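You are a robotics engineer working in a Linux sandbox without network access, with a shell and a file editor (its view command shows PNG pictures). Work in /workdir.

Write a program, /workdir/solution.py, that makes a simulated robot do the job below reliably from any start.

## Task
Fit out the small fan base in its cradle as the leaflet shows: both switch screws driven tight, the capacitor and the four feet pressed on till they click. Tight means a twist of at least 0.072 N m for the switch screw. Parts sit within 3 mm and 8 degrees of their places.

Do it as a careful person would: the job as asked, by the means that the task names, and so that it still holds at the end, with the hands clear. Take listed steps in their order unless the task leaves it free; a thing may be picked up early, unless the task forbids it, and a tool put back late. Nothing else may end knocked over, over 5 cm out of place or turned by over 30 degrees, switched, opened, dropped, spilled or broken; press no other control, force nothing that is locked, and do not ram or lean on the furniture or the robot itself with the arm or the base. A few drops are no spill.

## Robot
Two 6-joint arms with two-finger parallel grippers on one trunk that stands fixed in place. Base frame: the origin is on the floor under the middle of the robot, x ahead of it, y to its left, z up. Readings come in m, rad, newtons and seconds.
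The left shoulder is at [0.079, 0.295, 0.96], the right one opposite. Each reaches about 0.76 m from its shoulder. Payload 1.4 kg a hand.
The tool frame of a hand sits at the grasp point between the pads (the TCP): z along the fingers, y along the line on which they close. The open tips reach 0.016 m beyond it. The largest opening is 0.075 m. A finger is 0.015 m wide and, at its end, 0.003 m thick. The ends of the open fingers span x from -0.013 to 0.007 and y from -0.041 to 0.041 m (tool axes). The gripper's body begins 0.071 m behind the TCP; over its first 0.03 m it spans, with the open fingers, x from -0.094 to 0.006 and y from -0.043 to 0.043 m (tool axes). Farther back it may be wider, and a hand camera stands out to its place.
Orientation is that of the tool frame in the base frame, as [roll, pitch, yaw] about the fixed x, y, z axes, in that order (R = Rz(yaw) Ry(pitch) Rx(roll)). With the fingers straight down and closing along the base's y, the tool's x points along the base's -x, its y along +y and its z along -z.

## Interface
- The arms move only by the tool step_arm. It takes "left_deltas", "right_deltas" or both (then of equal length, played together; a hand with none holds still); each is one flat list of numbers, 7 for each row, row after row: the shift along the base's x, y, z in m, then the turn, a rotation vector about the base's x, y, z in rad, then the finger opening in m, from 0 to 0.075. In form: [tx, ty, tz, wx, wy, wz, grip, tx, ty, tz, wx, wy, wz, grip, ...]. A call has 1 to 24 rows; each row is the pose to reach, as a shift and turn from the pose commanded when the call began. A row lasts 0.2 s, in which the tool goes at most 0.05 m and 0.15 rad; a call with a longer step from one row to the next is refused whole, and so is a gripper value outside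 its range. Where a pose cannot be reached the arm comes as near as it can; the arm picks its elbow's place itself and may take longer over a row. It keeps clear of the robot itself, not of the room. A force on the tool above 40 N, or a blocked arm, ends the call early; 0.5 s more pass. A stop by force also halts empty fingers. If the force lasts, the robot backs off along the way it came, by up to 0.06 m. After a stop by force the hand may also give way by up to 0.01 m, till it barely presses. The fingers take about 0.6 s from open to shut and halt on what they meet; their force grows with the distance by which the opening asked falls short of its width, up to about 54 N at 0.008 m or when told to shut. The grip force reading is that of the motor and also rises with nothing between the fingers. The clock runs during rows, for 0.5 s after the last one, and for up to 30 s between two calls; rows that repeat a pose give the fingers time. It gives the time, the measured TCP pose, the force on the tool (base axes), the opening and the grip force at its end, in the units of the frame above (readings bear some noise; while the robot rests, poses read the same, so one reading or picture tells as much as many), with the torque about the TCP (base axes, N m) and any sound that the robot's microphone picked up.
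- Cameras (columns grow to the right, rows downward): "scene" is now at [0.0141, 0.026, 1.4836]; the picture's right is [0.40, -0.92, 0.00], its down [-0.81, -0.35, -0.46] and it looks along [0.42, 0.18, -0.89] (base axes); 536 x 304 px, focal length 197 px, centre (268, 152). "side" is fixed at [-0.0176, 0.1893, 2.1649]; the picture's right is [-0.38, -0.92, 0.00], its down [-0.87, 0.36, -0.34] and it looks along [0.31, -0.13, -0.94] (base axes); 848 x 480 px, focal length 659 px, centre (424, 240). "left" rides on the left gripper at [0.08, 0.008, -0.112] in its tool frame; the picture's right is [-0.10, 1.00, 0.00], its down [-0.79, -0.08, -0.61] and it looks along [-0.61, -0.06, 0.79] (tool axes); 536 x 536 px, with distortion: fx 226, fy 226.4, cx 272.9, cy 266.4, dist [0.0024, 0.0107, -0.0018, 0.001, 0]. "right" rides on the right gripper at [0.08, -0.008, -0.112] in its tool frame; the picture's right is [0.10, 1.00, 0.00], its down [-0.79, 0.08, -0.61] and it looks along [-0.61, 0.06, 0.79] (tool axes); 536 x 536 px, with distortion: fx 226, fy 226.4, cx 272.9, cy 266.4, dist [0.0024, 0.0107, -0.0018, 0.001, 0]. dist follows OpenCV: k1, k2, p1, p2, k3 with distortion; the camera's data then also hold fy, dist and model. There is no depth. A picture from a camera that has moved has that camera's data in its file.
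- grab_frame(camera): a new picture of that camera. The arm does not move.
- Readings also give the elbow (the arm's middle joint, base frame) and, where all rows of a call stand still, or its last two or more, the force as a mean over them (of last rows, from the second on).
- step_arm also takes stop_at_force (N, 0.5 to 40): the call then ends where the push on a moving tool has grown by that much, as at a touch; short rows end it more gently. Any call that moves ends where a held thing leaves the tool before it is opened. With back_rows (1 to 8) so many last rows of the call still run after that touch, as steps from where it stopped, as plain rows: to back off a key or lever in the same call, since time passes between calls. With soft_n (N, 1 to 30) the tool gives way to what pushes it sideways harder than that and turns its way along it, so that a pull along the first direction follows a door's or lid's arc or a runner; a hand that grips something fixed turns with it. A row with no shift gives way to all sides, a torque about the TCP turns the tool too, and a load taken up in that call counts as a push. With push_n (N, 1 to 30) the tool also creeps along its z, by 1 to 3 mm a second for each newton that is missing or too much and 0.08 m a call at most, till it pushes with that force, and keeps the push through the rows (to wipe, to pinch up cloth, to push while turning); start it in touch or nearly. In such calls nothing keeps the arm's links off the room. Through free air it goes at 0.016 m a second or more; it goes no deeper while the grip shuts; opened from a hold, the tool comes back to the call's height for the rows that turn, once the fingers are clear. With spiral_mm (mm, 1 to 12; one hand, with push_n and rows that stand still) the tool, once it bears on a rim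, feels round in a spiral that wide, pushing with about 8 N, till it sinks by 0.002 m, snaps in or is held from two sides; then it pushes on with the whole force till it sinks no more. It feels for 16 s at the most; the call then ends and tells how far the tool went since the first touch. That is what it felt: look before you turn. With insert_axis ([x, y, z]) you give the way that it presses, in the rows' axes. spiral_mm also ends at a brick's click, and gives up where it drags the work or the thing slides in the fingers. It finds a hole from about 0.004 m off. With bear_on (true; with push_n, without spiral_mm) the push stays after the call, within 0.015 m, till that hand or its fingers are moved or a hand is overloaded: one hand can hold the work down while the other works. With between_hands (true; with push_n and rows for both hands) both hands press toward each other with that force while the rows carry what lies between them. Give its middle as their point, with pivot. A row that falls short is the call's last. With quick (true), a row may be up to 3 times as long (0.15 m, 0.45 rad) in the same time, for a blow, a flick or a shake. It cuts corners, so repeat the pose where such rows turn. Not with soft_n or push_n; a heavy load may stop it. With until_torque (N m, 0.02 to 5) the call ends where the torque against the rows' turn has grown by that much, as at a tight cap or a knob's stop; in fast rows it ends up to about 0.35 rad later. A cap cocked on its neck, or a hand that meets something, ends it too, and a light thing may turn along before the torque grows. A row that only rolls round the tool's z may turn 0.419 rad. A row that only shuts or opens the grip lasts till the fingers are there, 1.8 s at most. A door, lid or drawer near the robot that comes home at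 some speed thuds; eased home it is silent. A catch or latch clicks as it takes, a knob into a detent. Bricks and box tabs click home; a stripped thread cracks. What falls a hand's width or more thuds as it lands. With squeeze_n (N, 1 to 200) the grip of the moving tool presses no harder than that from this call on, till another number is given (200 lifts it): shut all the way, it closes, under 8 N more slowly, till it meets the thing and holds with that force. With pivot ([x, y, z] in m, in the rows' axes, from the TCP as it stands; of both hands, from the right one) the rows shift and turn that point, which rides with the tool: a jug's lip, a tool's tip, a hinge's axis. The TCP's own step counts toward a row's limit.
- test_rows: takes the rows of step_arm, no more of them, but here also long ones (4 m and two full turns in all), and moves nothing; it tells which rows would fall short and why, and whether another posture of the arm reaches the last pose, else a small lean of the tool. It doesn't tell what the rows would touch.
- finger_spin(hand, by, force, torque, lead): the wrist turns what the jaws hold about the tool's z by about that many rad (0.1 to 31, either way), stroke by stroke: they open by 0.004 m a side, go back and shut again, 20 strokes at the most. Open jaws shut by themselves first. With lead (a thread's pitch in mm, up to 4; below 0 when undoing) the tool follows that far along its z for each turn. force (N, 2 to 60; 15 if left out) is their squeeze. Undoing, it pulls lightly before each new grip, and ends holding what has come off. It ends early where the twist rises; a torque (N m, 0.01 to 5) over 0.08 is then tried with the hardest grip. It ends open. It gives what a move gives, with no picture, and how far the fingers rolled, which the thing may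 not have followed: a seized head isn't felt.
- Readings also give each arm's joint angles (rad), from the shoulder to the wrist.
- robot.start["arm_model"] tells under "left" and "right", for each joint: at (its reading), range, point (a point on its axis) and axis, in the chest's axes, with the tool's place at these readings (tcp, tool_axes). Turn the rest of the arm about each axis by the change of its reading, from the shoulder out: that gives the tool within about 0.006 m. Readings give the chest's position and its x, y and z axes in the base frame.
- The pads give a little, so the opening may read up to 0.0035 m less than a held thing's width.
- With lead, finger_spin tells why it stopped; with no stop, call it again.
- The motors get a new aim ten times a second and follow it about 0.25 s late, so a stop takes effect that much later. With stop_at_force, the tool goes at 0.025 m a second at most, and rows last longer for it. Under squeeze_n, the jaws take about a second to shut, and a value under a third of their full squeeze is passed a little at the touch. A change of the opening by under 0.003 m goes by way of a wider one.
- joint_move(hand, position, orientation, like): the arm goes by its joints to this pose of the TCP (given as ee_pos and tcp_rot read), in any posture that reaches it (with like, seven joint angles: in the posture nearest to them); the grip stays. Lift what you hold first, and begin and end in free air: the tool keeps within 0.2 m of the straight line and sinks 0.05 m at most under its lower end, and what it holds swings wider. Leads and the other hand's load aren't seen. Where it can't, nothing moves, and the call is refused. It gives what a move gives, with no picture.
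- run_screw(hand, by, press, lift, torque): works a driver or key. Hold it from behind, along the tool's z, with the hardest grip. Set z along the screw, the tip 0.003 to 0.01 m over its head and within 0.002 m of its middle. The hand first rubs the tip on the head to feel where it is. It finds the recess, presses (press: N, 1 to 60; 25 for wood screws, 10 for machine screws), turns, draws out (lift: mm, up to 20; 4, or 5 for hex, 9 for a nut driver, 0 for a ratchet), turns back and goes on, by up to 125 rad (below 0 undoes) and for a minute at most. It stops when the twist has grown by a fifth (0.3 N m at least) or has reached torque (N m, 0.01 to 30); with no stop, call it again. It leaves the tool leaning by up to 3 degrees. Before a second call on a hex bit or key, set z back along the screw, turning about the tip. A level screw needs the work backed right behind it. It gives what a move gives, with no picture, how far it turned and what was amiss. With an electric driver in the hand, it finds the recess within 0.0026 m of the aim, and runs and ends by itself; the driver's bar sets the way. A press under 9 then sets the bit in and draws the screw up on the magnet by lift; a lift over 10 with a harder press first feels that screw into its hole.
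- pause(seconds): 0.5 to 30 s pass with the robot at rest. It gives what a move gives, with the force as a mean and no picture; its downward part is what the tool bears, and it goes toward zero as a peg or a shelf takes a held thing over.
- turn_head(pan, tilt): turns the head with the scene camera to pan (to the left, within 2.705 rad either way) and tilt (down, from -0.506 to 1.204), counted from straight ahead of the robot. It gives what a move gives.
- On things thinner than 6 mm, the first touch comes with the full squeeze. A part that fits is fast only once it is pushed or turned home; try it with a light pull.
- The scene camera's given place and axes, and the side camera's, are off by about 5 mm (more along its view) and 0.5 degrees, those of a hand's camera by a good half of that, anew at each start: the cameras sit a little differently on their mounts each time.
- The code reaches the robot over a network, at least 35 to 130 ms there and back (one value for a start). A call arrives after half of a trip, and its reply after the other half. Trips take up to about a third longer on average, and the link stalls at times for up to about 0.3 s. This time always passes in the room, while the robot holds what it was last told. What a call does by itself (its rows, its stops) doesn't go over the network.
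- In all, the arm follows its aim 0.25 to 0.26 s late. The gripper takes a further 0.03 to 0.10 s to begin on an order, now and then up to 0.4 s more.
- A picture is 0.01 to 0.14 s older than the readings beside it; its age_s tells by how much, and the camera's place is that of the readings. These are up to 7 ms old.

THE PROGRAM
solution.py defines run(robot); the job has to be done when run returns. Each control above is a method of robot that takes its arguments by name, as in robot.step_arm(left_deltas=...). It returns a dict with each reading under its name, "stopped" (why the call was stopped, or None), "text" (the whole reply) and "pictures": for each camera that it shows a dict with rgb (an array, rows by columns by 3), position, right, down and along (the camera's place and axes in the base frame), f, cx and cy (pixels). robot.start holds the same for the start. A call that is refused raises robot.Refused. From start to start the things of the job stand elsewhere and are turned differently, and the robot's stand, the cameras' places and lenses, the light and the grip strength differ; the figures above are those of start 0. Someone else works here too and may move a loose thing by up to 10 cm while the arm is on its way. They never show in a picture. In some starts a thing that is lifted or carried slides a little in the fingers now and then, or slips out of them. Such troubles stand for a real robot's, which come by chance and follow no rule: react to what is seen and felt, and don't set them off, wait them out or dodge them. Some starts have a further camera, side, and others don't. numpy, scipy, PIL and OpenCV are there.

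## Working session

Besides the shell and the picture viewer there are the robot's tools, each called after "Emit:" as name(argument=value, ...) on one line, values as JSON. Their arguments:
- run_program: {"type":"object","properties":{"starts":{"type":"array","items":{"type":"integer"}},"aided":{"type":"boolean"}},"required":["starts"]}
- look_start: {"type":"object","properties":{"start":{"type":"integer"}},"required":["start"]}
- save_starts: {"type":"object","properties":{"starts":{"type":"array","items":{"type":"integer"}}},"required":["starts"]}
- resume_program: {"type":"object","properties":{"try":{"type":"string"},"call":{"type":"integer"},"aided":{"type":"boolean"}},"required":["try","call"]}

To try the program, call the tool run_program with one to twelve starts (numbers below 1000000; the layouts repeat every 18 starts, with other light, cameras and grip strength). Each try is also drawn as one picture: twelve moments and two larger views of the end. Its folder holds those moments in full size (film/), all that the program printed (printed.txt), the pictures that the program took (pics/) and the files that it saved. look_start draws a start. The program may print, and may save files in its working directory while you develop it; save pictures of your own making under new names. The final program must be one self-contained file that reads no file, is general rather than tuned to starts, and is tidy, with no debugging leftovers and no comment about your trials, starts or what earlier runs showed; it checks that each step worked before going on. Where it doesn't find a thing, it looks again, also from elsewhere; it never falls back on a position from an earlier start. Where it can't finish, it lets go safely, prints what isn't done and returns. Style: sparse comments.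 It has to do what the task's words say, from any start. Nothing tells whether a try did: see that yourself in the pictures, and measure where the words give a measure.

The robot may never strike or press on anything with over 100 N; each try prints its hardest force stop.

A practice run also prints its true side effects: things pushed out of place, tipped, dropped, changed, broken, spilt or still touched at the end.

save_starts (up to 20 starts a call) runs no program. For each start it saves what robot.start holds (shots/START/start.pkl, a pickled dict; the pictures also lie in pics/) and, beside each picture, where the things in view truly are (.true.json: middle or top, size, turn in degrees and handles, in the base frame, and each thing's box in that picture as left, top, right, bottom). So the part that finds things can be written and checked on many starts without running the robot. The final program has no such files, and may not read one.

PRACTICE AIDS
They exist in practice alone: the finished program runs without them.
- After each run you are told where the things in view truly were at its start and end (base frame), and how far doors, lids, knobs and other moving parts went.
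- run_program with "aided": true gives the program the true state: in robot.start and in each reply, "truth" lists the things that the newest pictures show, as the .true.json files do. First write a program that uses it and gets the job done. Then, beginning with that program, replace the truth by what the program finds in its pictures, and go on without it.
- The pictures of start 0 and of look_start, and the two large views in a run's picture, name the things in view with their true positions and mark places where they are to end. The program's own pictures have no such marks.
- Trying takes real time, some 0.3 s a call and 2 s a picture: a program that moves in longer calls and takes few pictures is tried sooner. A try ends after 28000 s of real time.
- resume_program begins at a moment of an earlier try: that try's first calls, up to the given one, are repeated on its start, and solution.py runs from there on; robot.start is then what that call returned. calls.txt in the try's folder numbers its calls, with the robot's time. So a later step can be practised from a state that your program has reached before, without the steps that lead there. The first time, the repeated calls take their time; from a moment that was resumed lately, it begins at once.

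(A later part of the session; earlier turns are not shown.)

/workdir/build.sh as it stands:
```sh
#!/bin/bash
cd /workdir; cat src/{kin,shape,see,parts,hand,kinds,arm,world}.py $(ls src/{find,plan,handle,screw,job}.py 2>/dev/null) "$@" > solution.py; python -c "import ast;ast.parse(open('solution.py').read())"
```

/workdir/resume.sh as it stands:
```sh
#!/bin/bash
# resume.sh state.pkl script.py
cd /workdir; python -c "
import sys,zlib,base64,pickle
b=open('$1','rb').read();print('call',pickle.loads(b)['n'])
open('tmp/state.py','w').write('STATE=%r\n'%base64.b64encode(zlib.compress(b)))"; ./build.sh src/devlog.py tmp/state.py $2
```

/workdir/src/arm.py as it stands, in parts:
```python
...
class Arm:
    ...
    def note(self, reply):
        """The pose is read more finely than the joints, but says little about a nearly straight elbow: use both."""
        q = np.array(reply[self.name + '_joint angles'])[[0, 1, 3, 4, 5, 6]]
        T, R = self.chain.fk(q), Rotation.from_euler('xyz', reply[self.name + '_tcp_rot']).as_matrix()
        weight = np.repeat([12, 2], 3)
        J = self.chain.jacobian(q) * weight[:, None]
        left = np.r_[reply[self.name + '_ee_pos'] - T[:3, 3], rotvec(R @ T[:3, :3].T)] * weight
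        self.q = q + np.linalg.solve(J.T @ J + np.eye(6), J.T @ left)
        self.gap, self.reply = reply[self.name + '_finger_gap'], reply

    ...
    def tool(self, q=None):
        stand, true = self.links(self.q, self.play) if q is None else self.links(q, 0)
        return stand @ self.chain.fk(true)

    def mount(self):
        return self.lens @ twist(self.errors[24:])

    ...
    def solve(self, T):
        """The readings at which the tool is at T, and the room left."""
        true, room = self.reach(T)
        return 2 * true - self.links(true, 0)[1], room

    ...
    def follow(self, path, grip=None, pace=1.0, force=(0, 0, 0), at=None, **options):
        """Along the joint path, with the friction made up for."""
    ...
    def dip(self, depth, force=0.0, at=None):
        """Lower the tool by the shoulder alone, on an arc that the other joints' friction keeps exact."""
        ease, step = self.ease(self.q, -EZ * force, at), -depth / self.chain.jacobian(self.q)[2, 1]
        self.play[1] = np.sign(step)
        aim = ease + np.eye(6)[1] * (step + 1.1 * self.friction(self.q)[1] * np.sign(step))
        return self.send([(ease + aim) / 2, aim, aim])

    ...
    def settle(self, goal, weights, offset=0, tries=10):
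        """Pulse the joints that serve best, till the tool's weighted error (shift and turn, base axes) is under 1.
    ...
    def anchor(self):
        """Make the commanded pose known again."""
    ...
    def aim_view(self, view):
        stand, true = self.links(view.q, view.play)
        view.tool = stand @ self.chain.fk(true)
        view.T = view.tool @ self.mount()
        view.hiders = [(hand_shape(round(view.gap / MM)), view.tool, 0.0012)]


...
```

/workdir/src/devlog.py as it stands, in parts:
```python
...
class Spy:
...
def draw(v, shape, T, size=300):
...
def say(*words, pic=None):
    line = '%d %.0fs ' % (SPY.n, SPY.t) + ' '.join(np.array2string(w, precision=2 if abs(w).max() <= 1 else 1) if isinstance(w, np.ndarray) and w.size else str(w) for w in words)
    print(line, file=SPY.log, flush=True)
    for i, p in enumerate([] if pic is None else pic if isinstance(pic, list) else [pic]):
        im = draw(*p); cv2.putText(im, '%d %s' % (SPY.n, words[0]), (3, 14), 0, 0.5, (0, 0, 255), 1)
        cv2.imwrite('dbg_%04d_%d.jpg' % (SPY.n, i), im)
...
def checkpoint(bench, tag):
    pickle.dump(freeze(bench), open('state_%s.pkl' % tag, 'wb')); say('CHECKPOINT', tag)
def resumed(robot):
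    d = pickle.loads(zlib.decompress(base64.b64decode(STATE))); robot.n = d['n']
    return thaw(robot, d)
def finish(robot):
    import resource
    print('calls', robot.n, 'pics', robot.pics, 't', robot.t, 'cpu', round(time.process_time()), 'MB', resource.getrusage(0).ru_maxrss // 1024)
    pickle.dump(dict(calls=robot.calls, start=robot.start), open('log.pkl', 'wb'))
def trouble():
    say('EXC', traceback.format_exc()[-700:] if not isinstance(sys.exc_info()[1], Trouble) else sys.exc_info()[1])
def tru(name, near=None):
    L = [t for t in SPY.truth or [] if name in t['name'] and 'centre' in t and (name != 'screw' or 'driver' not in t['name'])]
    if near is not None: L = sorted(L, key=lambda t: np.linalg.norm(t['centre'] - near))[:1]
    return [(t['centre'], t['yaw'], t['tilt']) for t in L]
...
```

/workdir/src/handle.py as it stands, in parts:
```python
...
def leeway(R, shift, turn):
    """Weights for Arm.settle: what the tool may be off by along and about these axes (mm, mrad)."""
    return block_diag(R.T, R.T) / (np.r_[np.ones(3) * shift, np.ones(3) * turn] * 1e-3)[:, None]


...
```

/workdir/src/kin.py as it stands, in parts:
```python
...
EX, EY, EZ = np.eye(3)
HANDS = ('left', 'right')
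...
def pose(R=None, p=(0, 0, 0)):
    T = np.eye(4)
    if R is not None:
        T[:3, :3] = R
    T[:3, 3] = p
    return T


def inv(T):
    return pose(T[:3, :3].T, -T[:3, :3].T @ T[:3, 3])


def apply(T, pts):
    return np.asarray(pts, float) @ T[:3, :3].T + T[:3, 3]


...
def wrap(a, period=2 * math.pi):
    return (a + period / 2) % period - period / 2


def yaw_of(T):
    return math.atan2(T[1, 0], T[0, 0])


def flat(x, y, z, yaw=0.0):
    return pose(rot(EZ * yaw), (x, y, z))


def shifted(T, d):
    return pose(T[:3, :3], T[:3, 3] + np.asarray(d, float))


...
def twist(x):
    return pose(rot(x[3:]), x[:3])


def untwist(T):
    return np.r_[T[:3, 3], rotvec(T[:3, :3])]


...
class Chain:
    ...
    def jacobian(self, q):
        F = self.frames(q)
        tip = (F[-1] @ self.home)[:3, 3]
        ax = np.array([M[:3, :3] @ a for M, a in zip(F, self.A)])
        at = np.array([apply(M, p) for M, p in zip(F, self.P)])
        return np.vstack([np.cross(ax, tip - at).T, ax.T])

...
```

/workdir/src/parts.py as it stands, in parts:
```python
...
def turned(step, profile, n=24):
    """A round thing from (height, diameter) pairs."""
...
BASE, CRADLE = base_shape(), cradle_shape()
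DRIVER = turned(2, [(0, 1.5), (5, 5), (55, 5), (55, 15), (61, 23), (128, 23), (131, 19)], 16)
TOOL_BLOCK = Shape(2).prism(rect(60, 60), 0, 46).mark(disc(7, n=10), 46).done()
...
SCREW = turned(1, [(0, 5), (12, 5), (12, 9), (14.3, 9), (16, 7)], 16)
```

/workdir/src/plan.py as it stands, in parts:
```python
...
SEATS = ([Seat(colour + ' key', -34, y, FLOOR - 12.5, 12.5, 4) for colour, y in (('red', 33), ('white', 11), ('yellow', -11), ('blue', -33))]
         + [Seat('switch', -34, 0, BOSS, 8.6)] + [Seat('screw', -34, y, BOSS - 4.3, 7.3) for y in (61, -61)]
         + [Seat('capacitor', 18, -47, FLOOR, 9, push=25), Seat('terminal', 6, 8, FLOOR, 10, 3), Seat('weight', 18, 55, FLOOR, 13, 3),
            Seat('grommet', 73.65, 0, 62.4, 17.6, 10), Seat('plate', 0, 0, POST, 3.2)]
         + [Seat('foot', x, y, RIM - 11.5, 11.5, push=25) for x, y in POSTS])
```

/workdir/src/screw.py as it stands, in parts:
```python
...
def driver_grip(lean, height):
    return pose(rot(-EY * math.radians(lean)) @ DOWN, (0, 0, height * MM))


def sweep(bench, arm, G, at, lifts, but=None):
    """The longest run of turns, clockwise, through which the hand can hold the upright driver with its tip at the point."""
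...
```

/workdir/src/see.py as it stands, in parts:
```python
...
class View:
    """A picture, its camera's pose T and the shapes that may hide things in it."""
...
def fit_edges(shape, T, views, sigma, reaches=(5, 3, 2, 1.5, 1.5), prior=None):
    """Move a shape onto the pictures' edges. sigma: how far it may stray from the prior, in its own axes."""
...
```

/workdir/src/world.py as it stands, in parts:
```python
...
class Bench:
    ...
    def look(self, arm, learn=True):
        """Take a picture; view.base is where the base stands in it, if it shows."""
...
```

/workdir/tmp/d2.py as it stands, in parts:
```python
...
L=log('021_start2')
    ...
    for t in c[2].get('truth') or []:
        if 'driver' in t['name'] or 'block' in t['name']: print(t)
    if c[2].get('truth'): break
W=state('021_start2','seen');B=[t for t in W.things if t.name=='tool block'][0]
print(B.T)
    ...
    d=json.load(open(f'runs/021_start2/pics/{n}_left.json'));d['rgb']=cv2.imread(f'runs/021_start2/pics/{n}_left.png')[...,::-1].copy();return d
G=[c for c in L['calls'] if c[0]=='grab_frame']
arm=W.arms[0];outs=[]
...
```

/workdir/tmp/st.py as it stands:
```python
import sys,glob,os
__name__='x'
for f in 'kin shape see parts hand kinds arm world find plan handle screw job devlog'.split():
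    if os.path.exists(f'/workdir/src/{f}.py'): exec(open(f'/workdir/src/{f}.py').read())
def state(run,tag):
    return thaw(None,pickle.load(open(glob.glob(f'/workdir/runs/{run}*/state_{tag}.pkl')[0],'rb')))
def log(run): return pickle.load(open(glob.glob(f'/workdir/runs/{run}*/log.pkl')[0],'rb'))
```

View /workdir/tmp/p.png

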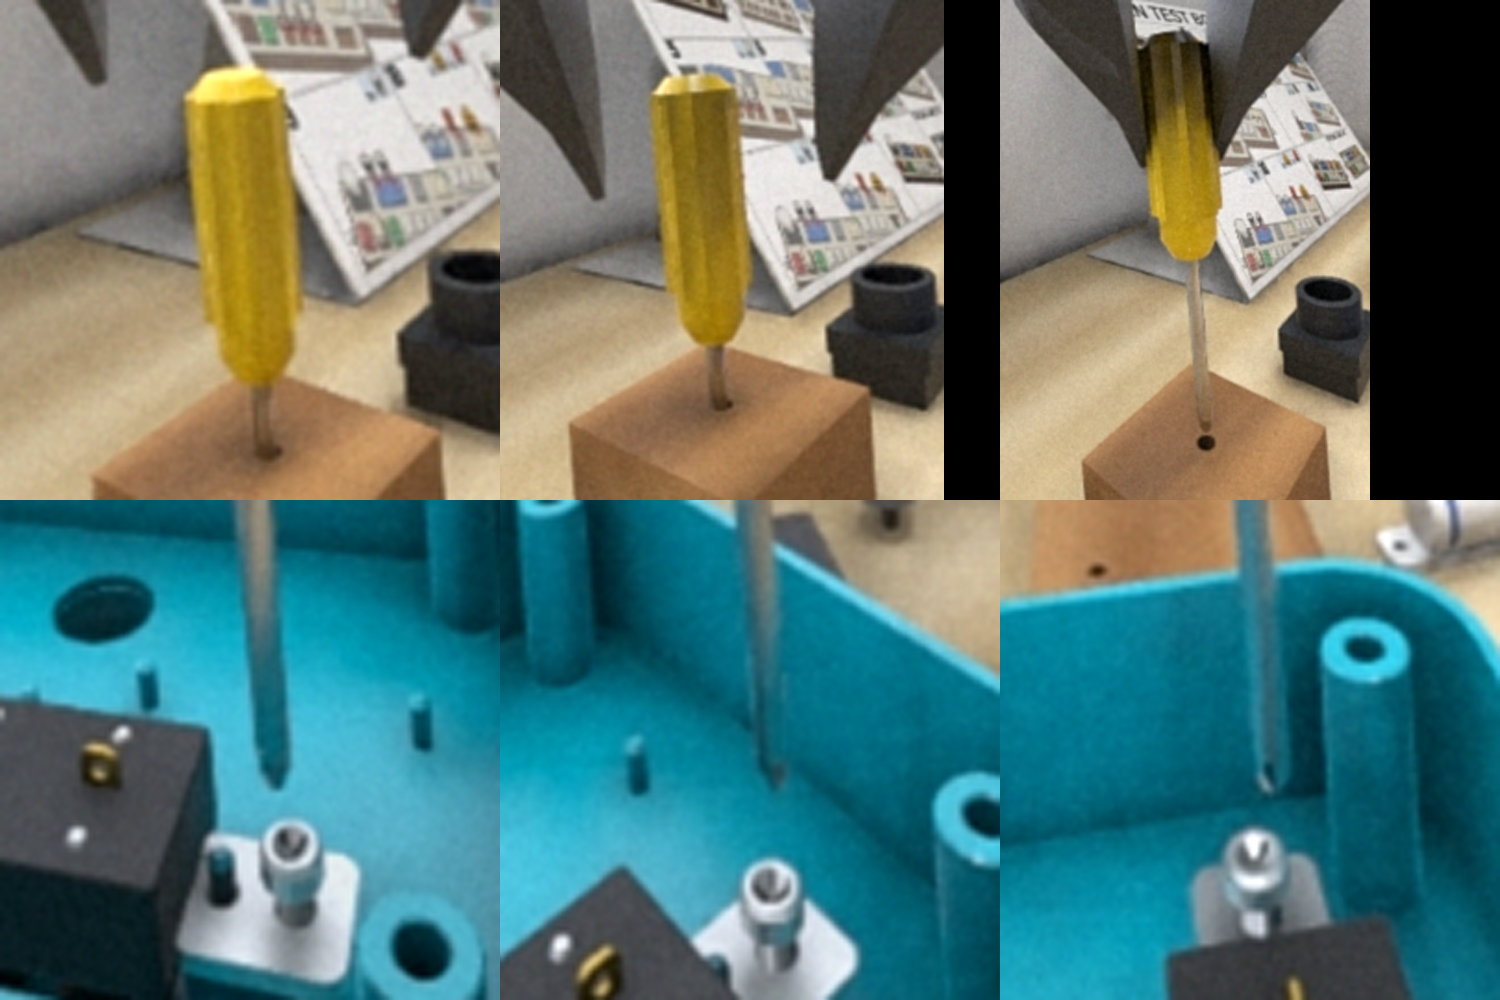

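```bash
cd /workdir; python - <<'E'
import re
s=open('tmp/d2.py').read()
s=s.replace("G=[c for c in L['calls'] if c[0]=='grab_frame']","G=[(c[0],c[1],{**L['calls'][i-1][2],**c[2]}) for i,c in enumerate(L['calls']) if c[0]=='grab_frame']")
s=s.replace("    if c[2].get('truth'): break\n","").replace("if 'driver' in t['name'] or 'block' in t['name']: print(t)","if 'driver' in t['name'] and c[0]=='grab_frame': print(t)")
open('tmp/d2.py','w').write(s)
E
python tmp/d2.py
```

```text
{'name': 'yellow cross screwdriver', 'centre': [0.713, 0.275, 0.811], 'size': [0.024, 0.024, 0.131], 'yaw': -47.0, 'tilt': 1, 'foot_top_z': [0.746, 0.877]}
{'name': 'yellow cross screwdriver', 'centre': [0.713, 0.275, 0.811], 'size': [0.024, 0.024, 0.131], 'yaw': -47.0, 'tilt': 1, 'foot_top_z': [0.746, 0.877]}
{'name': 'yellow cross screwdriver', 'centre': [0.714, 0.276, 0.811], 'size': [0.024, 0.024, 0.131], 'yaw': -47.0, 'tilt': 1, 'foot_top_z': [0.746, 0.877]}
{'name': 'yellow cross screwdriver', 'centre': [0.71, 0.276, 0.859], 'size': [0.024, 0.024, 0.131], 'yaw': -47.0, 'tilt': 1, 'foot_top_z': [0.793, 0.925]}
{'name': 'yellow cross screwdriver', 'centre': [0.46, 0.36, 0.886], 'size': [0.024, 0.024, 0.131], 'yaw': -36.0, 'tilt': 1, 'foot_top_z': [0.82, 0.952]}
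{'name': 'yellow cross screwdriver', 'centre': [0.459, 0.36, 0.882], 'size': [0.024, 0.024, 0.131], 'yaw': -93.0, 'tilt': 2, 'foot_top_z': [0.816, 0.948]}
[[ 0.7 -0.7  0.   0.7]
 [ 0.7  0.7  0.   0.3]
 [-0.  -0.   1.   0.7]
 [ 0.   0.   0.   1. ]]
183 0.888030888030888 [719.1 271.1 740.1]
elev [32, 29, 11] 0.2057573065278656
185 0.8957528957528957 [718.3 274.9 737.8]
elev [28, 25, 1] 0.17113360864873717
193 0.8125 [719.  273.8 739.1]
elev [27, 23, -7] 0.13815009452682764
195 0.9672131147540983 [718.4 273.1 739.7]
elev [41, 37, 13] 0.14009594379776935
```

View /workdir/tmp/p.png

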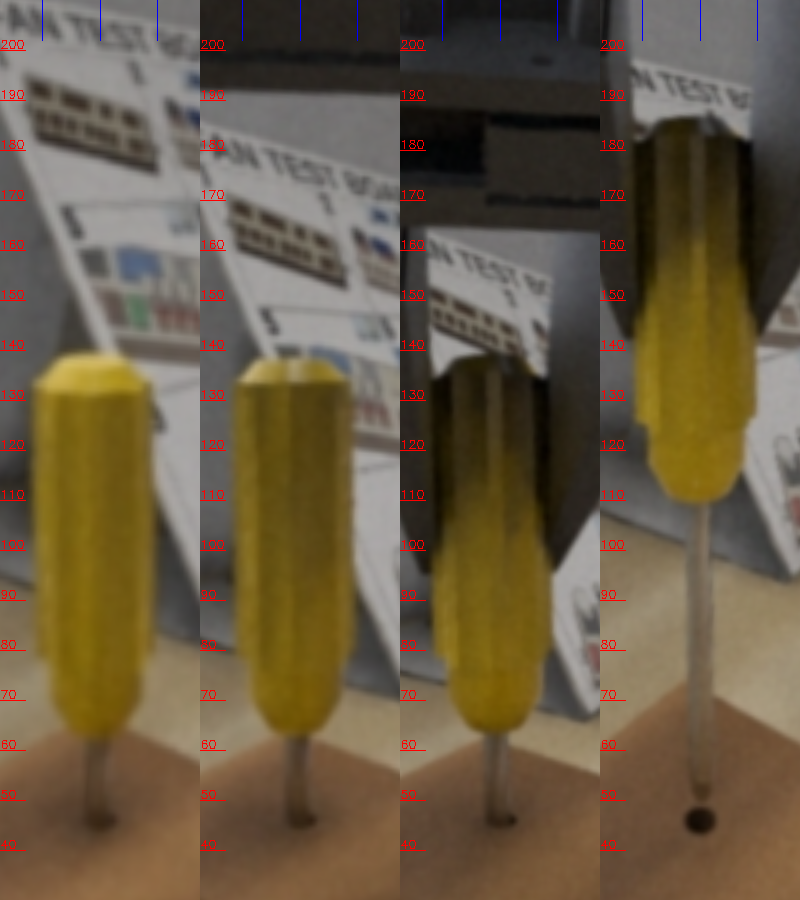

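```bash
cd /workdir; python - <<'E'
s=open('src/parts.py').read()
s=s.replace("DRIVER = turned(2, [(0, 1.5), (5, 5), (55, 5), (55, 15), (61, 23), (128, 23), (131, 19)], 16)",
"DRIVER = turned(2, [(0, 1.2), (4, 5), (60, 5), (60, 13), (68, 18.5), (75, 19.5), (75, 23.4), (127.5, 23.4), (131.6, 15)], 16)")
open('src/parts.py','w').write(s)
E
sed -n 160,166p src/arm.py
cat > tmp/d3.py <<'E'
exec(open('tmp/st.py').read())
import json
L=log('021_start2')
W=state('021_start2','hover');D=W.arms[0].load
def load(n):
    d=json.load(open(f'runs/021_start2/pics/{n}_left.json'));d['rgb']=cv2.imread(f'runs/021_start2/pics/{n}_left.png')[...,::-1].copy();return d
G=[(c[0],c[1],{**L['calls'][i-1][2],**c[2]}) for i,c in enumerate(L['calls']) if c[0]=='grab_frame']
arm=W.arms[0];outs=[];V=[]
for n,c in list(zip((183,185,193,195,197,199,201),G))[3:]:
    d=load(n);d.update(c[2]['pictures']['left']);v=View(d)
    arm.note(c[2]);v.arm,v.q,v.play,v.gap=arm,arm.q,np.zeros(6),arm.gap;arm.aim_view(v)
    v.T=arm.mount();v.hiders=[(v.hiders[0][0],np.eye(4),0.0003)];V.append(v)
P=inv(driver_grip(50,100))@pose(None,(0,0,0))
print(untwist(inv(P)@D.held)*1e3)
for vs in [[v] for v in V]+[V]:
    f=fit_edges(DRIVER,P,vs,[0.01,0.001,0.01,0.02,0.1,1e-4],(10,8,6,4,3,2,1.5,1.5))
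    print(f.share,untwist(inv(P)@f.T)*1e3,np.sqrt(np.diag(np.linalg.inv(f.info+np.eye(6)*100)))*1e3)
    outs.append(draw(vs[0],DRIVER,f.T,500))
cv2.imwrite('tmp/p.png',np.hstack([o[:,120:380] for o in outs]))
# truth
for c in G[4:]:
    arm.note(c[2]);t=[t for t in c[2]['truth'] if 'driver' in t['name']]
    print(t and t[0]['centre'],apply(arm.tool()@f.T,(0,0,0.0658))*1e3)
E
python tmp/d3.py
```

```text
        return self.send([q + rock * s * (-1) ** i for i, (q, s) in enumerate(zip(middle, strength)) for _ in (0, 1)] + middle[-1:], quick=True)

    def dip(self, depth, force=0.0, at=None):
        """Lower the tool by the shoulder alone, on an arc that the other joints' friction keeps exact."""
        ease, step = self.ease(self.q, -EZ * force, at), -depth / self.chain.jacobian(self.q)[2, 1]
        self.play[1] = np.sign(step)
        aim = ease + np.eye(6)[1] * (step + 1.1 * self.friction(self.q)[1] * np.sign(step))
[  11.6    0.    -1.3  -22.5 -124.1   39.9]
0.5911602209944752 [ -1.1  -1.3  -1.1 -23.5 -11.8   0. ] [ 0.3  0.1  0.1  2.4  5.7 62. ]
0.6927374301675978 [  0.8  -1.   -1.7 -17.5 -22.   -0. ] [ 0.3  0.1  0.1  2.   5.2 60.8]
0.6608187134502924 [  2.4  -0.9  -3.  -11.5   3.7  -0. ] [ 0.3  0.1  0.1  2.1  6.2 63.1]
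0.7076023391812866 [ 0.5 -0.7 -3.1 -9.2 24.9 -0. ] [ 0.4  0.1  0.1  2.1  7.2 64.1]
0.6569767441860465 [  2.4  -1.1  -3.1 -13.3   0.4  -0. ] [ 0.2  0.1  0.1  1.1  3.2 36.7]
[] [463.1 358.1 882.8]
[0.46, 0.36, 0.886] [464.7 358.3 885.6]
[0.459, 0.36, 0.882] [463.3 359.1 882.3]
```

View /workdir/tmp/p.png

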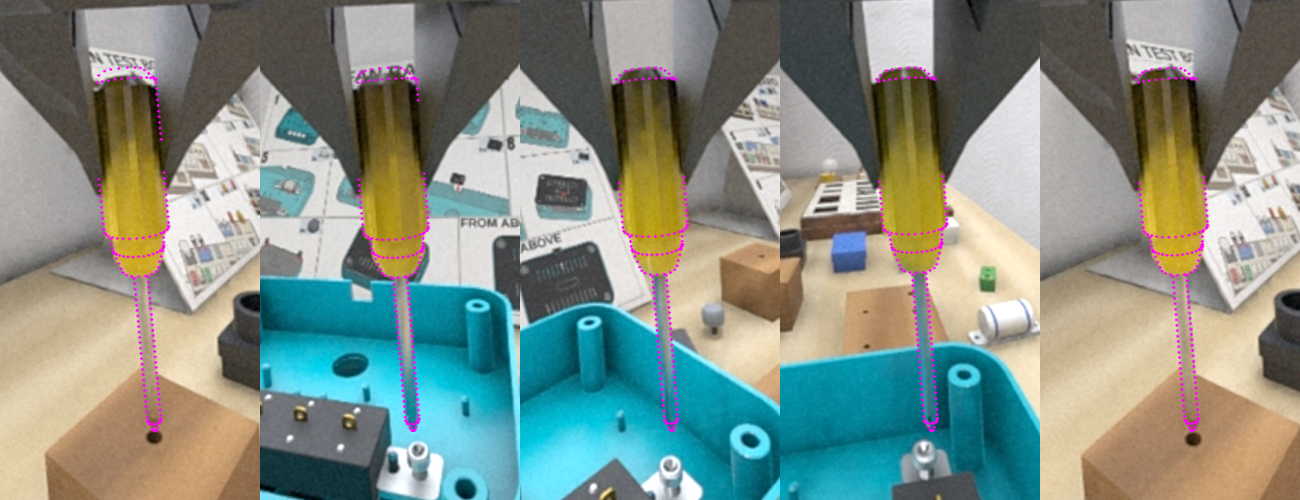

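```bash
cd /workdir; cat > tmp/e2.py <<'E'
def run(robot):
    robot=Spy(robot)
    try:
        W=resumed(robot);arm=W.arms[0]
        for a in W.arms: a.note(robot.start);a.anchor()
        D=arm.load
        D.held=inv(driver_grip(50,100))@twist(np.array([1.5,-1.1,-2.6,-13.3,0.4,0])*1e-3)
        G=inv(D.held)
        head=SEATS[6].T[:3,3]+(0,0,0.016)
        at=apply(W.base,head)
        yaws=sweep(W,arm,G,at,(-0.007,0.006));mid=yaws[len(yaws)//2];say('yaws',np.degrees(yaws[[0,-1]]))
        st={'base':W.base,'z':0.0}
        def tip():
            v=W.look(arm,learn=False);st['v']=v
            if v.base is not None: st['base']=v.base
            return apply(inv(st['base']),(arm.tool()@D.held)[:3,3])-head
        def tool(yaw,z): return flat(*apply(st['base'],head+EZ*z),yaw)@G
        def report(tag,pic=True):
            e=tip();T=inv(st['base'])@arm.tool()@D.held
            say(tag,e*1e3,'lean',T[:2,2]*1e3,'yaw %.0f'%math.degrees(yaw_of(arm.tool()@D.held)),'sh %.2f'%st['v'].share,tru('screw',at),[t[1:] for t in tru('screwdriver')],pic=(st['v'],SCREW,st['base']@shifted(SEATS[6].T,EZ*st['z'])) if pic else None)
            return e
        half=math.radians(60);F=8
        for stroke in range(16):
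            y0,y1=mid+half,mid-half
            now=yaw_of(arm.tool()@D.held);now=mid+wrap(now-mid)
            arm.follow([arm.solve(tool(y,st['z']+0.007))[0] for y in np.linspace(now,y0,8)[1:]])
            lever=(tool(y0,0)@D.held-tool(y0,0))[:3,3]
            moved=np.block([[np.eye(3),np.cross(lever,np.eye(3))],[np.zeros((3,3)),np.eye(3)]])
            arc=moved@arm.chain.jacobian(arm.q)[:,1]
            along=np.eye(6)-np.outer(arc/arc[2]*(1,1,0,1,1,1),np.eye(6)[2])
            def goal():
                tip();return tool(y0,st['z'])
            n=len(arm.dbg)
            off=arm.settle(goal,leeway(np.eye(3),(0.9,0.9,3),(30,30,100))@along@moved,np.eye(6)[2]*0.004/0.003,6)
            e=apply(inv(st['base']),(arm.tool()@D.held)[:3,3])-head
            say('aim',stroke,'%.1f'%off,len(arm.dbg)-n,e*1e3)
            arm.dip(e[2]-st['z']+0.003,F*0.5,D.held[:3,3])
            e=report(' dip')
            arm.follow([arm.solve(tool(y,e[2]))[0] for y in np.linspace(y0,y1,10)[1:]],pace=0.8,force=-EZ*F,at=D.held[:3,3])
            e=report(' end')
            st['z']=min(0,max(-0.0047,e[2]+0.002))
            arm.follow([arm.solve(tool(y1,st['z']+z))[0] for z in (0.002,0.007)],pace=0.5)
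        report('last')
        st['base']=None;st['v']=None
        checkpoint(W,'half')
    except Exception: trouble()
    finish(robot)
E
./resume.sh runs/021_start2/state_hover.pkl tmp/e2.py
```

```text
call 164
```

Emit:
resume_program(try="021_start2", call=164, aided=true)

```text
start 2: the program ran to its end; ended at 719 s after 245 calls; force stops 0; side effects: fb driver is still touched; picture: runs/022_start2/film.png
truly, at the start (base frame, m): red piano key middle [0.333, 0.214, 0.753], turned 179.0 degrees; white piano key middle [0.138, 0.537, 0.753], turned -44.0 degrees; yellow piano key middle [0.176, 0.432, 0.753], turned 179.0 degrees; blue piano key middle [0.303, 0.35, 0.753], turned 175.0 degrees; piano switch middle [0.402, 0.262, 0.751], turned -45.0 degrees; ballast weight middle [0.609, 0.367, 0.749], turned -165.0 degrees; terminal block middle [0.559, 0.103, 0.747], turned 112.0 degrees; cord grommet middle [0.309, 0.486, 0.748], turned 149.0 degrees; vented base plate middle [0.248, 0.639, 0.757], turned 67.0 degrees; switch screw middle [0.421, 0.134, 0.748], turned 177.0 degrees; run capacitor middle [0.506, 0.179, 0.753], turned -127.0 degrees; push-in foot middle [0.534, 0.509, 0.752], turned -157.0 degrees; push-in foot middle [0.481, 0.568, 0.752], turned -120.0 degrees; push-in foot middle [0.655, 0.331, 0.752], turned -86.0 degrees; push-in foot middle [0.488, 0.098, 0.752], turned 150.0 degrees; small fan base middle [0.442, 0.428, 0.787], turned -45.0 degrees
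truly, at the end (base frame, m): red piano key middle [0.333, 0.214, 0.753], turned 179.0 degrees; white piano key middle [0.138, 0.537, 0.753], turned -44.0 degrees; blue piano key middle [0.303, 0.35, 0.753], turned 175.0 degrees; piano switch middle [0.418, 0.407, 0.812], turned -45.0 degrees; ballast weight middle [0.609, 0.367, 0.749], turned -165.0 degrees; terminal block middle [0.559, 0.103, 0.747], turned 112.0 degrees; vented base plate middle [0.248, 0.639, 0.757], turned 67.0 degrees; switch screw middle [0.461, 0.362, 0.806], turned -90.0 degrees; run capacitor middle [0.506, 0.179, 0.753], turned -127.0 degrees; push-in foot middle [0.534, 0.509, 0.752], turned -157.0 degrees; push-in foot middle [0.481, 0.568, 0.752], turned -120.0 degrees; push-in foot middle [0.655, 0.331, 0.752], turned -86.0 degrees; push-in foot middle [0.488, 0.098, 0.752], turned 150.0 degrees; yellow cross screwdriver middle [0.45, 0.356, 0.861], turned -101.0 degrees; small fan base middle [0.442, 0.429, 0.792], turned -45.0 degrees; parts block middle [0.576, 0.244, 0.75], turned -45.0 degrees
calls 409 pics 106 t 718.6 cpu 8 MB 155
```

```bash
cd /workdir; cut -c1-170 runs/022_start2/log.txt | head -60; cat tmp/sheet.py; python tmp/sheet.py 022_start2 165 230 8
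```

```text
166 399s yaws [ 93.4 -81.6]
180 412s aim 0 7.5 6 [-5.9 -2.7  1.9]
182 413s  dip [-8.4 -2.6 -3.9] lean [33.2 -1.5] yaw 63 sh 0.89 [([0.461, 0.361, 0.797], -93.0, 0)] []
185 420s  end [-8.3 -3.7 -3.8] lean [27.7  6.1] yaw -56 sh 0.93 [([0.461, 0.361, 0.797], -90.0, 0)] [(-101.0, 1)]
200 435s aim 1 6.0 6 [-2.9  3.2  0.4]
202 437s  dip [-5.2  2.7 -3.9] lean [24.9 -7.3] yaw 62 sh 0.91 [([0.461, 0.361, 0.797], -90.0, 0)] []
205 444s  end [-7.4 -1.1 -3.9] lean [29.1 -2.7] yaw -56 sh 0.92 [([0.462, 0.361, 0.797], -90.0, 0)] [(-100.0, 4)]
216 456s aim 2 0.6 4 [ 0.9 -1.6  2. ]
218 457s  dip [-1.9 -1.8 -4.2] lean [19.4 10. ] yaw 63 sh 0.90 [([0.461, 0.361, 0.797], -90.0, 0)] []
221 464s  end [-9.5 -8.8 -3.6] lean [30.  15.4] yaw -56 sh 0.95 [([0.461, 0.361, 0.797], -90.0, 0)] [(-101.0, 3)]
232 476s aim 3 0.8 4 [ 1.5 -1.6  2.2]
234 477s  dip [-1.4 -2.  -4.2] lean [19.7  7. ] yaw 63 sh 0.91 [([0.461, 0.361, 0.797], -90.0, 0)] []
237 484s  end [-9.7 -9.8 -3.5] lean [29.4 22.8] yaw -56 sh 0.95 [([0.461, 0.361, 0.797], -90.0, 0)] [(-101.0, 3)]
244 494s aim 4 0.5 2 [ 1.  -1.4  2.8]
246 495s  dip [ -8.7   0.7 -16.2] lean [53.5 -8.5] yaw 62 sh 0.90 [([0.461, 0.361, 0.797], -90.0, 0)] []
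249 502s  end [-13.9  -5.  -20.9] lean [42.4 -4.3] yaw -56 sh 0.90 [([0.461, 0.361, 0.797], -90.0, 0)] [(-101.0, 5)]
254 510s aim 5 0.5 1 [ 1.1 -1.1 -1.6]
256 512s  dip [ -6.7   0.7 -18.8] lean [45.9 -8.1] yaw 63 sh 0.88 [([0.461, 0.361, 0.797], -90.0, 0)] []
259 518s  end [-13.9  -7.2 -20.7] lean [45.8  8.1] yaw -56 sh 0.89 [([0.461, 0.361, 0.797], -90.0, 0)] [(-101.0, 4)]
270 531s aim 6 1.0 4 [ 0.5 -0.4 -1.5]
272 532s  dip [ -6.9   1.7 -18.5] lean [ 46.1 -13.4] yaw 63 sh 0.90 [([0.461, 0.361, 0.797], -90.0, 0)] []
275 539s  end [-14.1  -7.4 -20.6] lean [45.8  6.8] yaw -56 sh 0.88 [([0.461, 0.361, 0.797], -90.0, 0)] [(-101.0, 4)]
286 551s aim 7 0.6 4 [ 1.  -1.5 -0.7]
288 553s  dip [ -6.6   1.5 -19.6] lean [ 51.2 -12.2] yaw 63 sh 0.90 [([0.461, 0.361, 0.797], -90.0, 0)] []
291 560s  end [-14.   -8.9 -20.4] lean [42.4 11.2] yaw -56 sh 0.88 [([0.461, 0.361, 0.797], -90.0, 0)] [(-101.0, 4)]
298 569s aim 8 0.8 2 [ 0.5 -1.3 -1.8]
300 570s  dip [ -7.4   1.3 -20.2] lean [ 50.5 -11.2] yaw 63 sh 0.90 [([0.461, 0.361, 0.797], -90.0, 0)] []
303 577s  end [-14.2  -9.8 -20.3] lean [47.5 17.1] yaw -56 sh 0.90 [([0.461, 0.361, 0.797], -90.0, 0)] [(-101.0, 4)]
312 588s aim 9 1.0 3 [ 0.6 -1.5 -2. ]
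314 590s  dip [ -6.9   0.9 -20.1] lean [ 50.7 -10. ] yaw 62 sh 0.89 [([0.461, 0.361, 0.797], -90.0, 0)] []
317 597s  end [-14.3  -9.6 -20.2] lean [42.2 17.1] yaw -56 sh 0.91 [([0.461, 0.361, 0.797], -90.0, 0)] [(-101.0, 4)]
322 605s aim 10 0.6 1 [ 0.8 -1.2 -1.2]
324 606s  dip [ -6.9   1.2 -19.6] lean [ 51.2 -12. ] yaw 63 sh 0.90 [([0.461, 0.361, 0.797], -90.0, 0)] []
327 613s  end [-14.4  -9.6 -20.1] lean [45.  12.9] yaw -57 sh 0.90 [([0.461, 0.361, 0.797], -90.0, 0)] [(-101.0, 5)]
342 628s aim 11 0.9 6 [ 1.3 -2.2 -0.3]
344 630s  dip [ -7.3   0.5 -21. ] lean [ 41.9 -21.5] yaw 62 sh 0.89 [([0.461, 0.361, 0.797], -90.0, 0)] []
347 637s  end [-14.6 -10.5 -20. ] lean [49.4 20.2] yaw -57 sh 0.90 [([0.461, 0.361, 0.797], -90.0, 0)] [(-101.0, 5)]
358 649s aim 12 0.4 4 [ 1.1 -1.7 -0.3]
360 651s  dip [ -7.6   0.6 -19.8] lean [ 40.5 -19. ] yaw 63 sh 0.89 [([0.461, 0.361, 0.797], -90.0, 0)] []
363 658s  end [-15.   -9.5 -20. ] lean [53.1 19.9] yaw -56 sh 0.92 [([0.461, 0.361, 0.797], -90.0, 0)] [(-101.0, 6)]
372 669s aim 13 0.5 3 [ 0.9 -1.5 -1.1]
374 670s  dip [ -6.7   0.8 -19.2] lean [ 37.2 -24.1] yaw 62 sh 0.89 [([0.461, 0.361, 0.797], -90.0, 0)] []
377 677s  end [-15.4  -9.4 -20.2] lean [52.4 12.2] yaw -56 sh 0.91 [([0.461, 0.361, 0.797], -90.0, 0)] [(-101.0, 7)]
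390 691s aim 14 0.7 5 [ 0.6 -1.1 -2.4]
392 692s  dip [ -7.9   1.3 -19. ] lean [ 46.2 -19. ] yaw 62 sh 0.90 [([0.461, 0.361, 0.797], -90.0, 0)] []
395 699s  end [-16.   -9.1 -20.4] lean [56.6 10.7] yaw -56 sh 0.92 [([0.461, 0.361, 0.797], -90.0, 0)] [(-101.0, 9)]
402 708s aim 15 0.7 2 [ 0.7 -1.4 -1.8]
404 710s  dip [ -7.2   0.3 -19.4] lean [ 43.6 -16.3] yaw 63 sh 0.89 [([0.46, 0.361, 0.797], -90.0, 0)] []
407 717s  end [-16.3  -9.5 -20.5] lean [52.6 14.9] yaw -57 sh 0.90 [([0.46, 0.361, 0.797], -90.0, 0)] [(-101.0, 9)]
409 719s last [-17.2  -5.7 -12.1] lean [ 41.3 -51.9] yaw -57 sh 0.90 [([0.461, 0.362, 0.806], -90.0, 3)] [(-101.0, 10)]
409 719s CHECKPOINT half
import sys,glob,cv2,numpy as np
def sheet(files,out,cols=6,size=None):
    ims=[cv2.imread(f) for f in files]
    if size: ims=[cv2.resize(i,(size,size*i.shape[0]//i.shape[1]),interpolation=cv2.INTER_AREA) for i in ims]
    while len(ims)%cols: ims.append(ims[0]*0)
    cv2.imwrite(out,np.vstack([np.hstack(ims[i:i+cols]) for i in range(0,len(ims),cols)]))
if __name__=='__main__':
    run,a,b=sys.argv[1],int(sys.argv[2]),int(sys.argv[3])
    F=[f for f in sorted(glob.glob('runs/%s/dbg_*.jpg'%run)) if a<=int(f.split('dbg_')[1][:4])<=b]
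    sheet(F,'tmp/sheet.png',int(sys.argv[4]) if len(sys.argv)>4 else 4)
```

View /workdir/tmp/sheet.png

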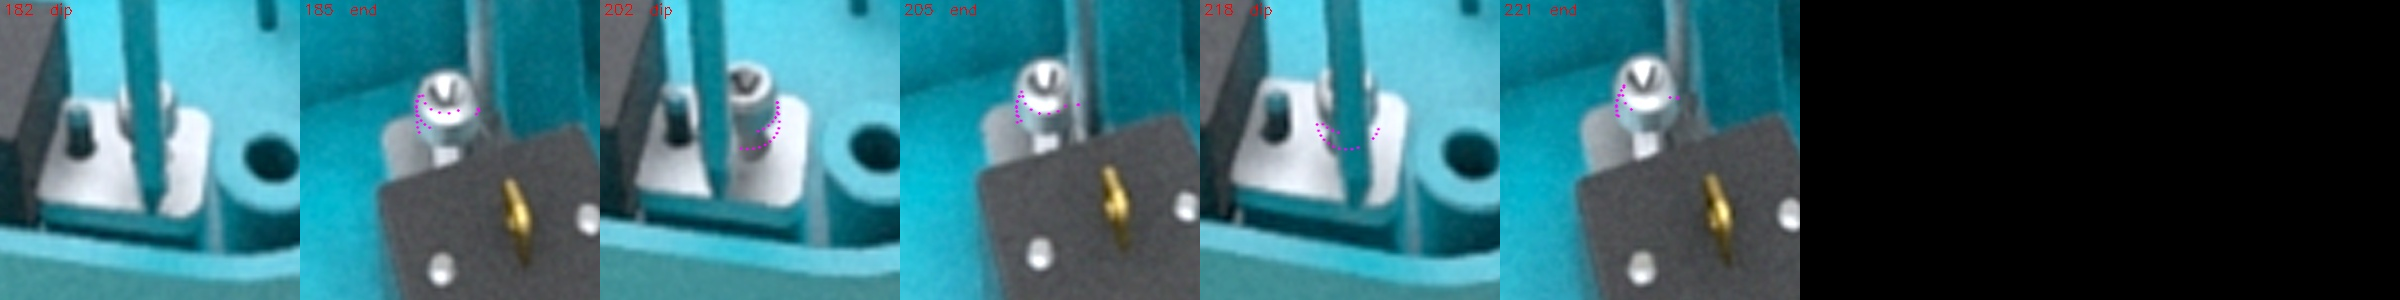

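```bash
cd /workdir; cat > tmp/pv.py <<'E'
exec(open('tmp/st.py').read())
import json
def views(run,W,first=0,last=10**9):
    """(call number, view, truth) for every hand picture of a run"""
    L=log(run);files=sorted(glob.glob(f'/workdir/runs/{run}*/pics/*.png'),key=lambda f:int(f.split('/')[-1].split('_')[0]))
    G=[(i,c) for i,c in enumerate(L['calls']) if c[0]=='grab_frame'];files=files[len(files)-len(G):]
    n0=len(open(glob.glob(f'/workdir/runs/{run}*/calls.txt')[0]).read().strip().split('\n'))-len(L['calls'])
    for f,(i,c) in zip(files,G):
        cam=c[1]['camera']
        if cam not in HANDS or not first<=n0+i+1<=last: continue
        r=next((L['calls'][k][2] for k in range(i,-1,-1) if cam+'_joint angles' in L['calls'][k][2]),L['start'])
        d=dict(c[2]['pictures'][cam]);d['rgb']=cv2.imread(f)[...,::-1].copy();v=View(d)
        arm=W.arms[HANDS.index(cam)];arm.note(r);v.arm,v.q,v.play,v.gap=arm,arm.q,np.zeros(6),arm.gap;arm.aim_view(v)
        yield n0+i+1,v,c[2].get('truth')
E
cat > tmp/d3.py <<'E'
exec(open('tmp/pv.py').read())
W=state('021_start2','hover');outs=[]
H=inv(driver_grip(50,100))@twist(np.array([1.5,-1.1,-2.6,-13.3,0.4,0])*1e-3)
for n,v,t in views('022_start2',W,0,186):
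    v.hiders=[(v.hiders[0][0],v.tool,0.0003)]
    f=fit_edges(DRIVER,v.tool@H,[v],[0.01,0.001,0.01,0.02,0.1,1e-4],(10,8,6,4,3,2,1.5,1.5))
    print(n,v.gap,f.share,untwist(inv(v.tool@H)@f.T)*1e3)
    outs.append(draw(v,DRIVER,v.tool@H,600)[:,170:430])
cv2.imwrite('tmp/p.png',np.hstack([outs[k] for k in (0,1,2,6,7,8)]))
E
python tmp/d3.py
```

```text
168 0.0224 0.6062176165803109 [ -2.8   0.5  -2.3  -4.6 -26.2  -0. ]
170 0.0224 0.6373056994818653 [-5.9  0.8 -2.  -1.4  5.7  0. ]
172 0.0224 0.6269430051813472 [-5.8  0.8 -2.  -1.6  4.9  0. ]
174 0.0224 0.6269430051813472 [-5.8  0.9 -2.1 -0.5  7.   0. ]
176 0.0224 0.6113989637305699 [-5.5  0.9 -2.1 -1.3  2.8  0. ]
178 0.0224 0.6062176165803109 [-5.4  0.9 -2.2 -0.7  3.4  0. ]
180 0.0224 0.6321243523316062 [ -3.    0.7  -2.5  -2.6 -20.8  -0. ]
182 0.0224 0.6062176165803109 [ -2.8   0.9  -2.4  -1.1 -24.    0. ]
185 0.0224 0.7257142857142858 [-2.   0.9 -4.7  7.7 23.1  0. ]
```

View /workdir/tmp/p.png

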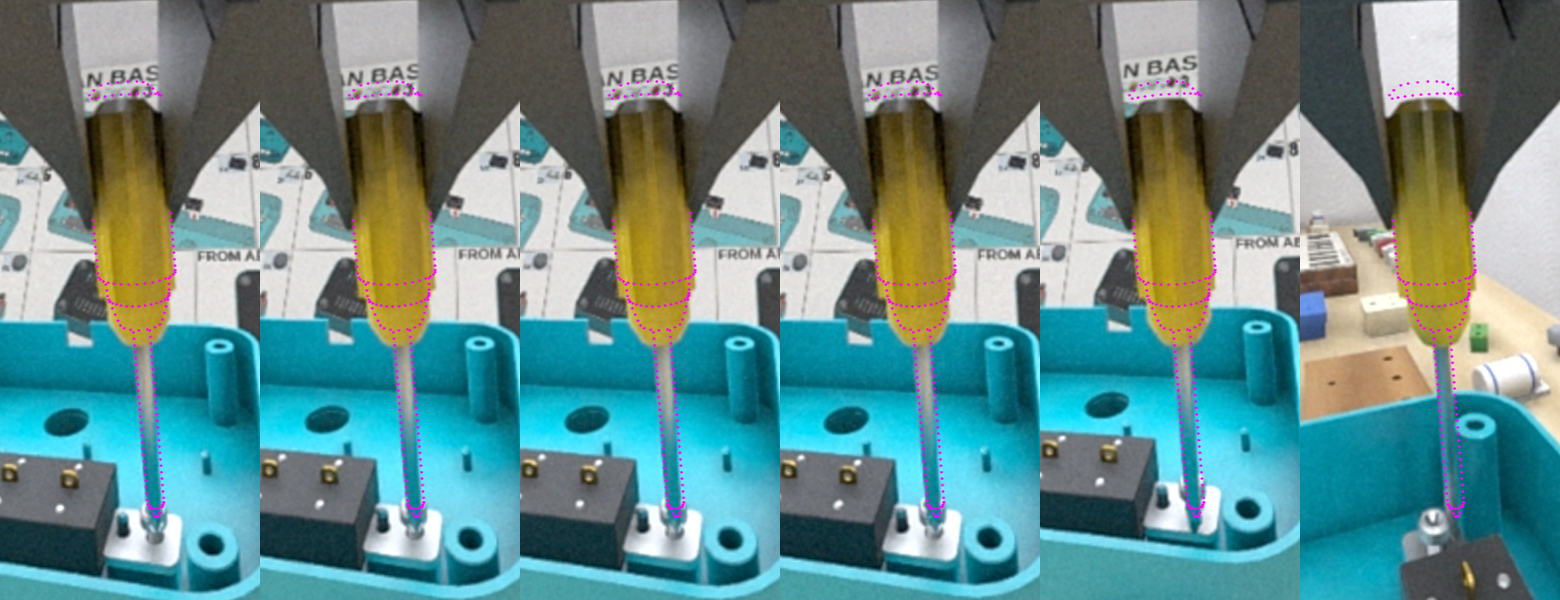

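```bash
cd /workdir; cat > tmp/d3.py <<'E'
exec(open('tmp/pv.py').read())
W=state('021_start2','hover');outs=[]
for run,a,b in (('021_start2',156,170),('022_start2',0,260)):
  for n,v,t in views(run,W,a,b):
    im=v.img;y=np.log(im[...,1]+5)-np.log(im[...,2]+5)
    col=y[150:330,258:272].mean(1)
    k=np.nonzero(col>0.8)[0]
    d=[x for x in t if 'driver' in x['name']]
    print(n,k.min()+150,k.max()+150,v.gap,end=' | ')
L=log('022_start2')
for c in L['calls'][:4]: print(c[0],c[2].get('left_grasp_force'),c[2].get('left_finger_gap'),c[2].get('t'))
print(L['start']['left_grasp_force'],L['start']['t'])
E
python tmp/d3.py
```

```text
156 186 277 0.0224 | 158 186 278 0.0224 | 160 187 280 0.0224 | 162 187 280 0.0224 | 164 187 291 0.0224 | 168 180 283 0.0224 | 170 180 285 0.0224 | 172 180 282 0.0224 | 174 180 286 0.0224 | 176 180 285 0.0224 | 178 180 285 0.0224 | 180 180 285 0.0224 | 182 179 282 0.0224 | 185 179 275 0.0224 | 188 179 284 0.0224 | 190 179 284 0.0224 | 192 179 284 0.0224 | 194 179 284 0.0224 | 196 179 282 0.0224 | 198 179 283 0.0224 | 200 179 283 0.0224 | 202 179 282 0.0224 | 205 178 279 0.0224 | 208 177 287 0.0224 | 210 177 281 0.0224 | 212 177 284 0.0224 | 214 177 281 0.0224 | 216 177 278 0.0224 | 218 177 285 0.0224 | 221 177 278 0.0224 | 224 177 284 0.0224 | 226 177 283 0.0224 | 228 177 287 0.0224 | 230 177 284 0.0224 | 232 177 285 0.0224 | 234 177 284 0.0224 | 237 177 277 0.0224 | 240 176 284 0.0224 | 242 177 286 0.0224 | 244 176 286 0.0224 | 246 176 286 0.0224 | 249 176 277 0.0224 | 252 176 279 0.0224 | 254 176 288 0.0224 | 256 176 287 0.0224 | 259 176 278 0.0224 | joint_move 52.1 0.0224 397.8
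joint_move 51.8 0.0224 398.6
step_arm 51.8 0.0224 403.6
grab_frame None None None
52.0 396.9
```

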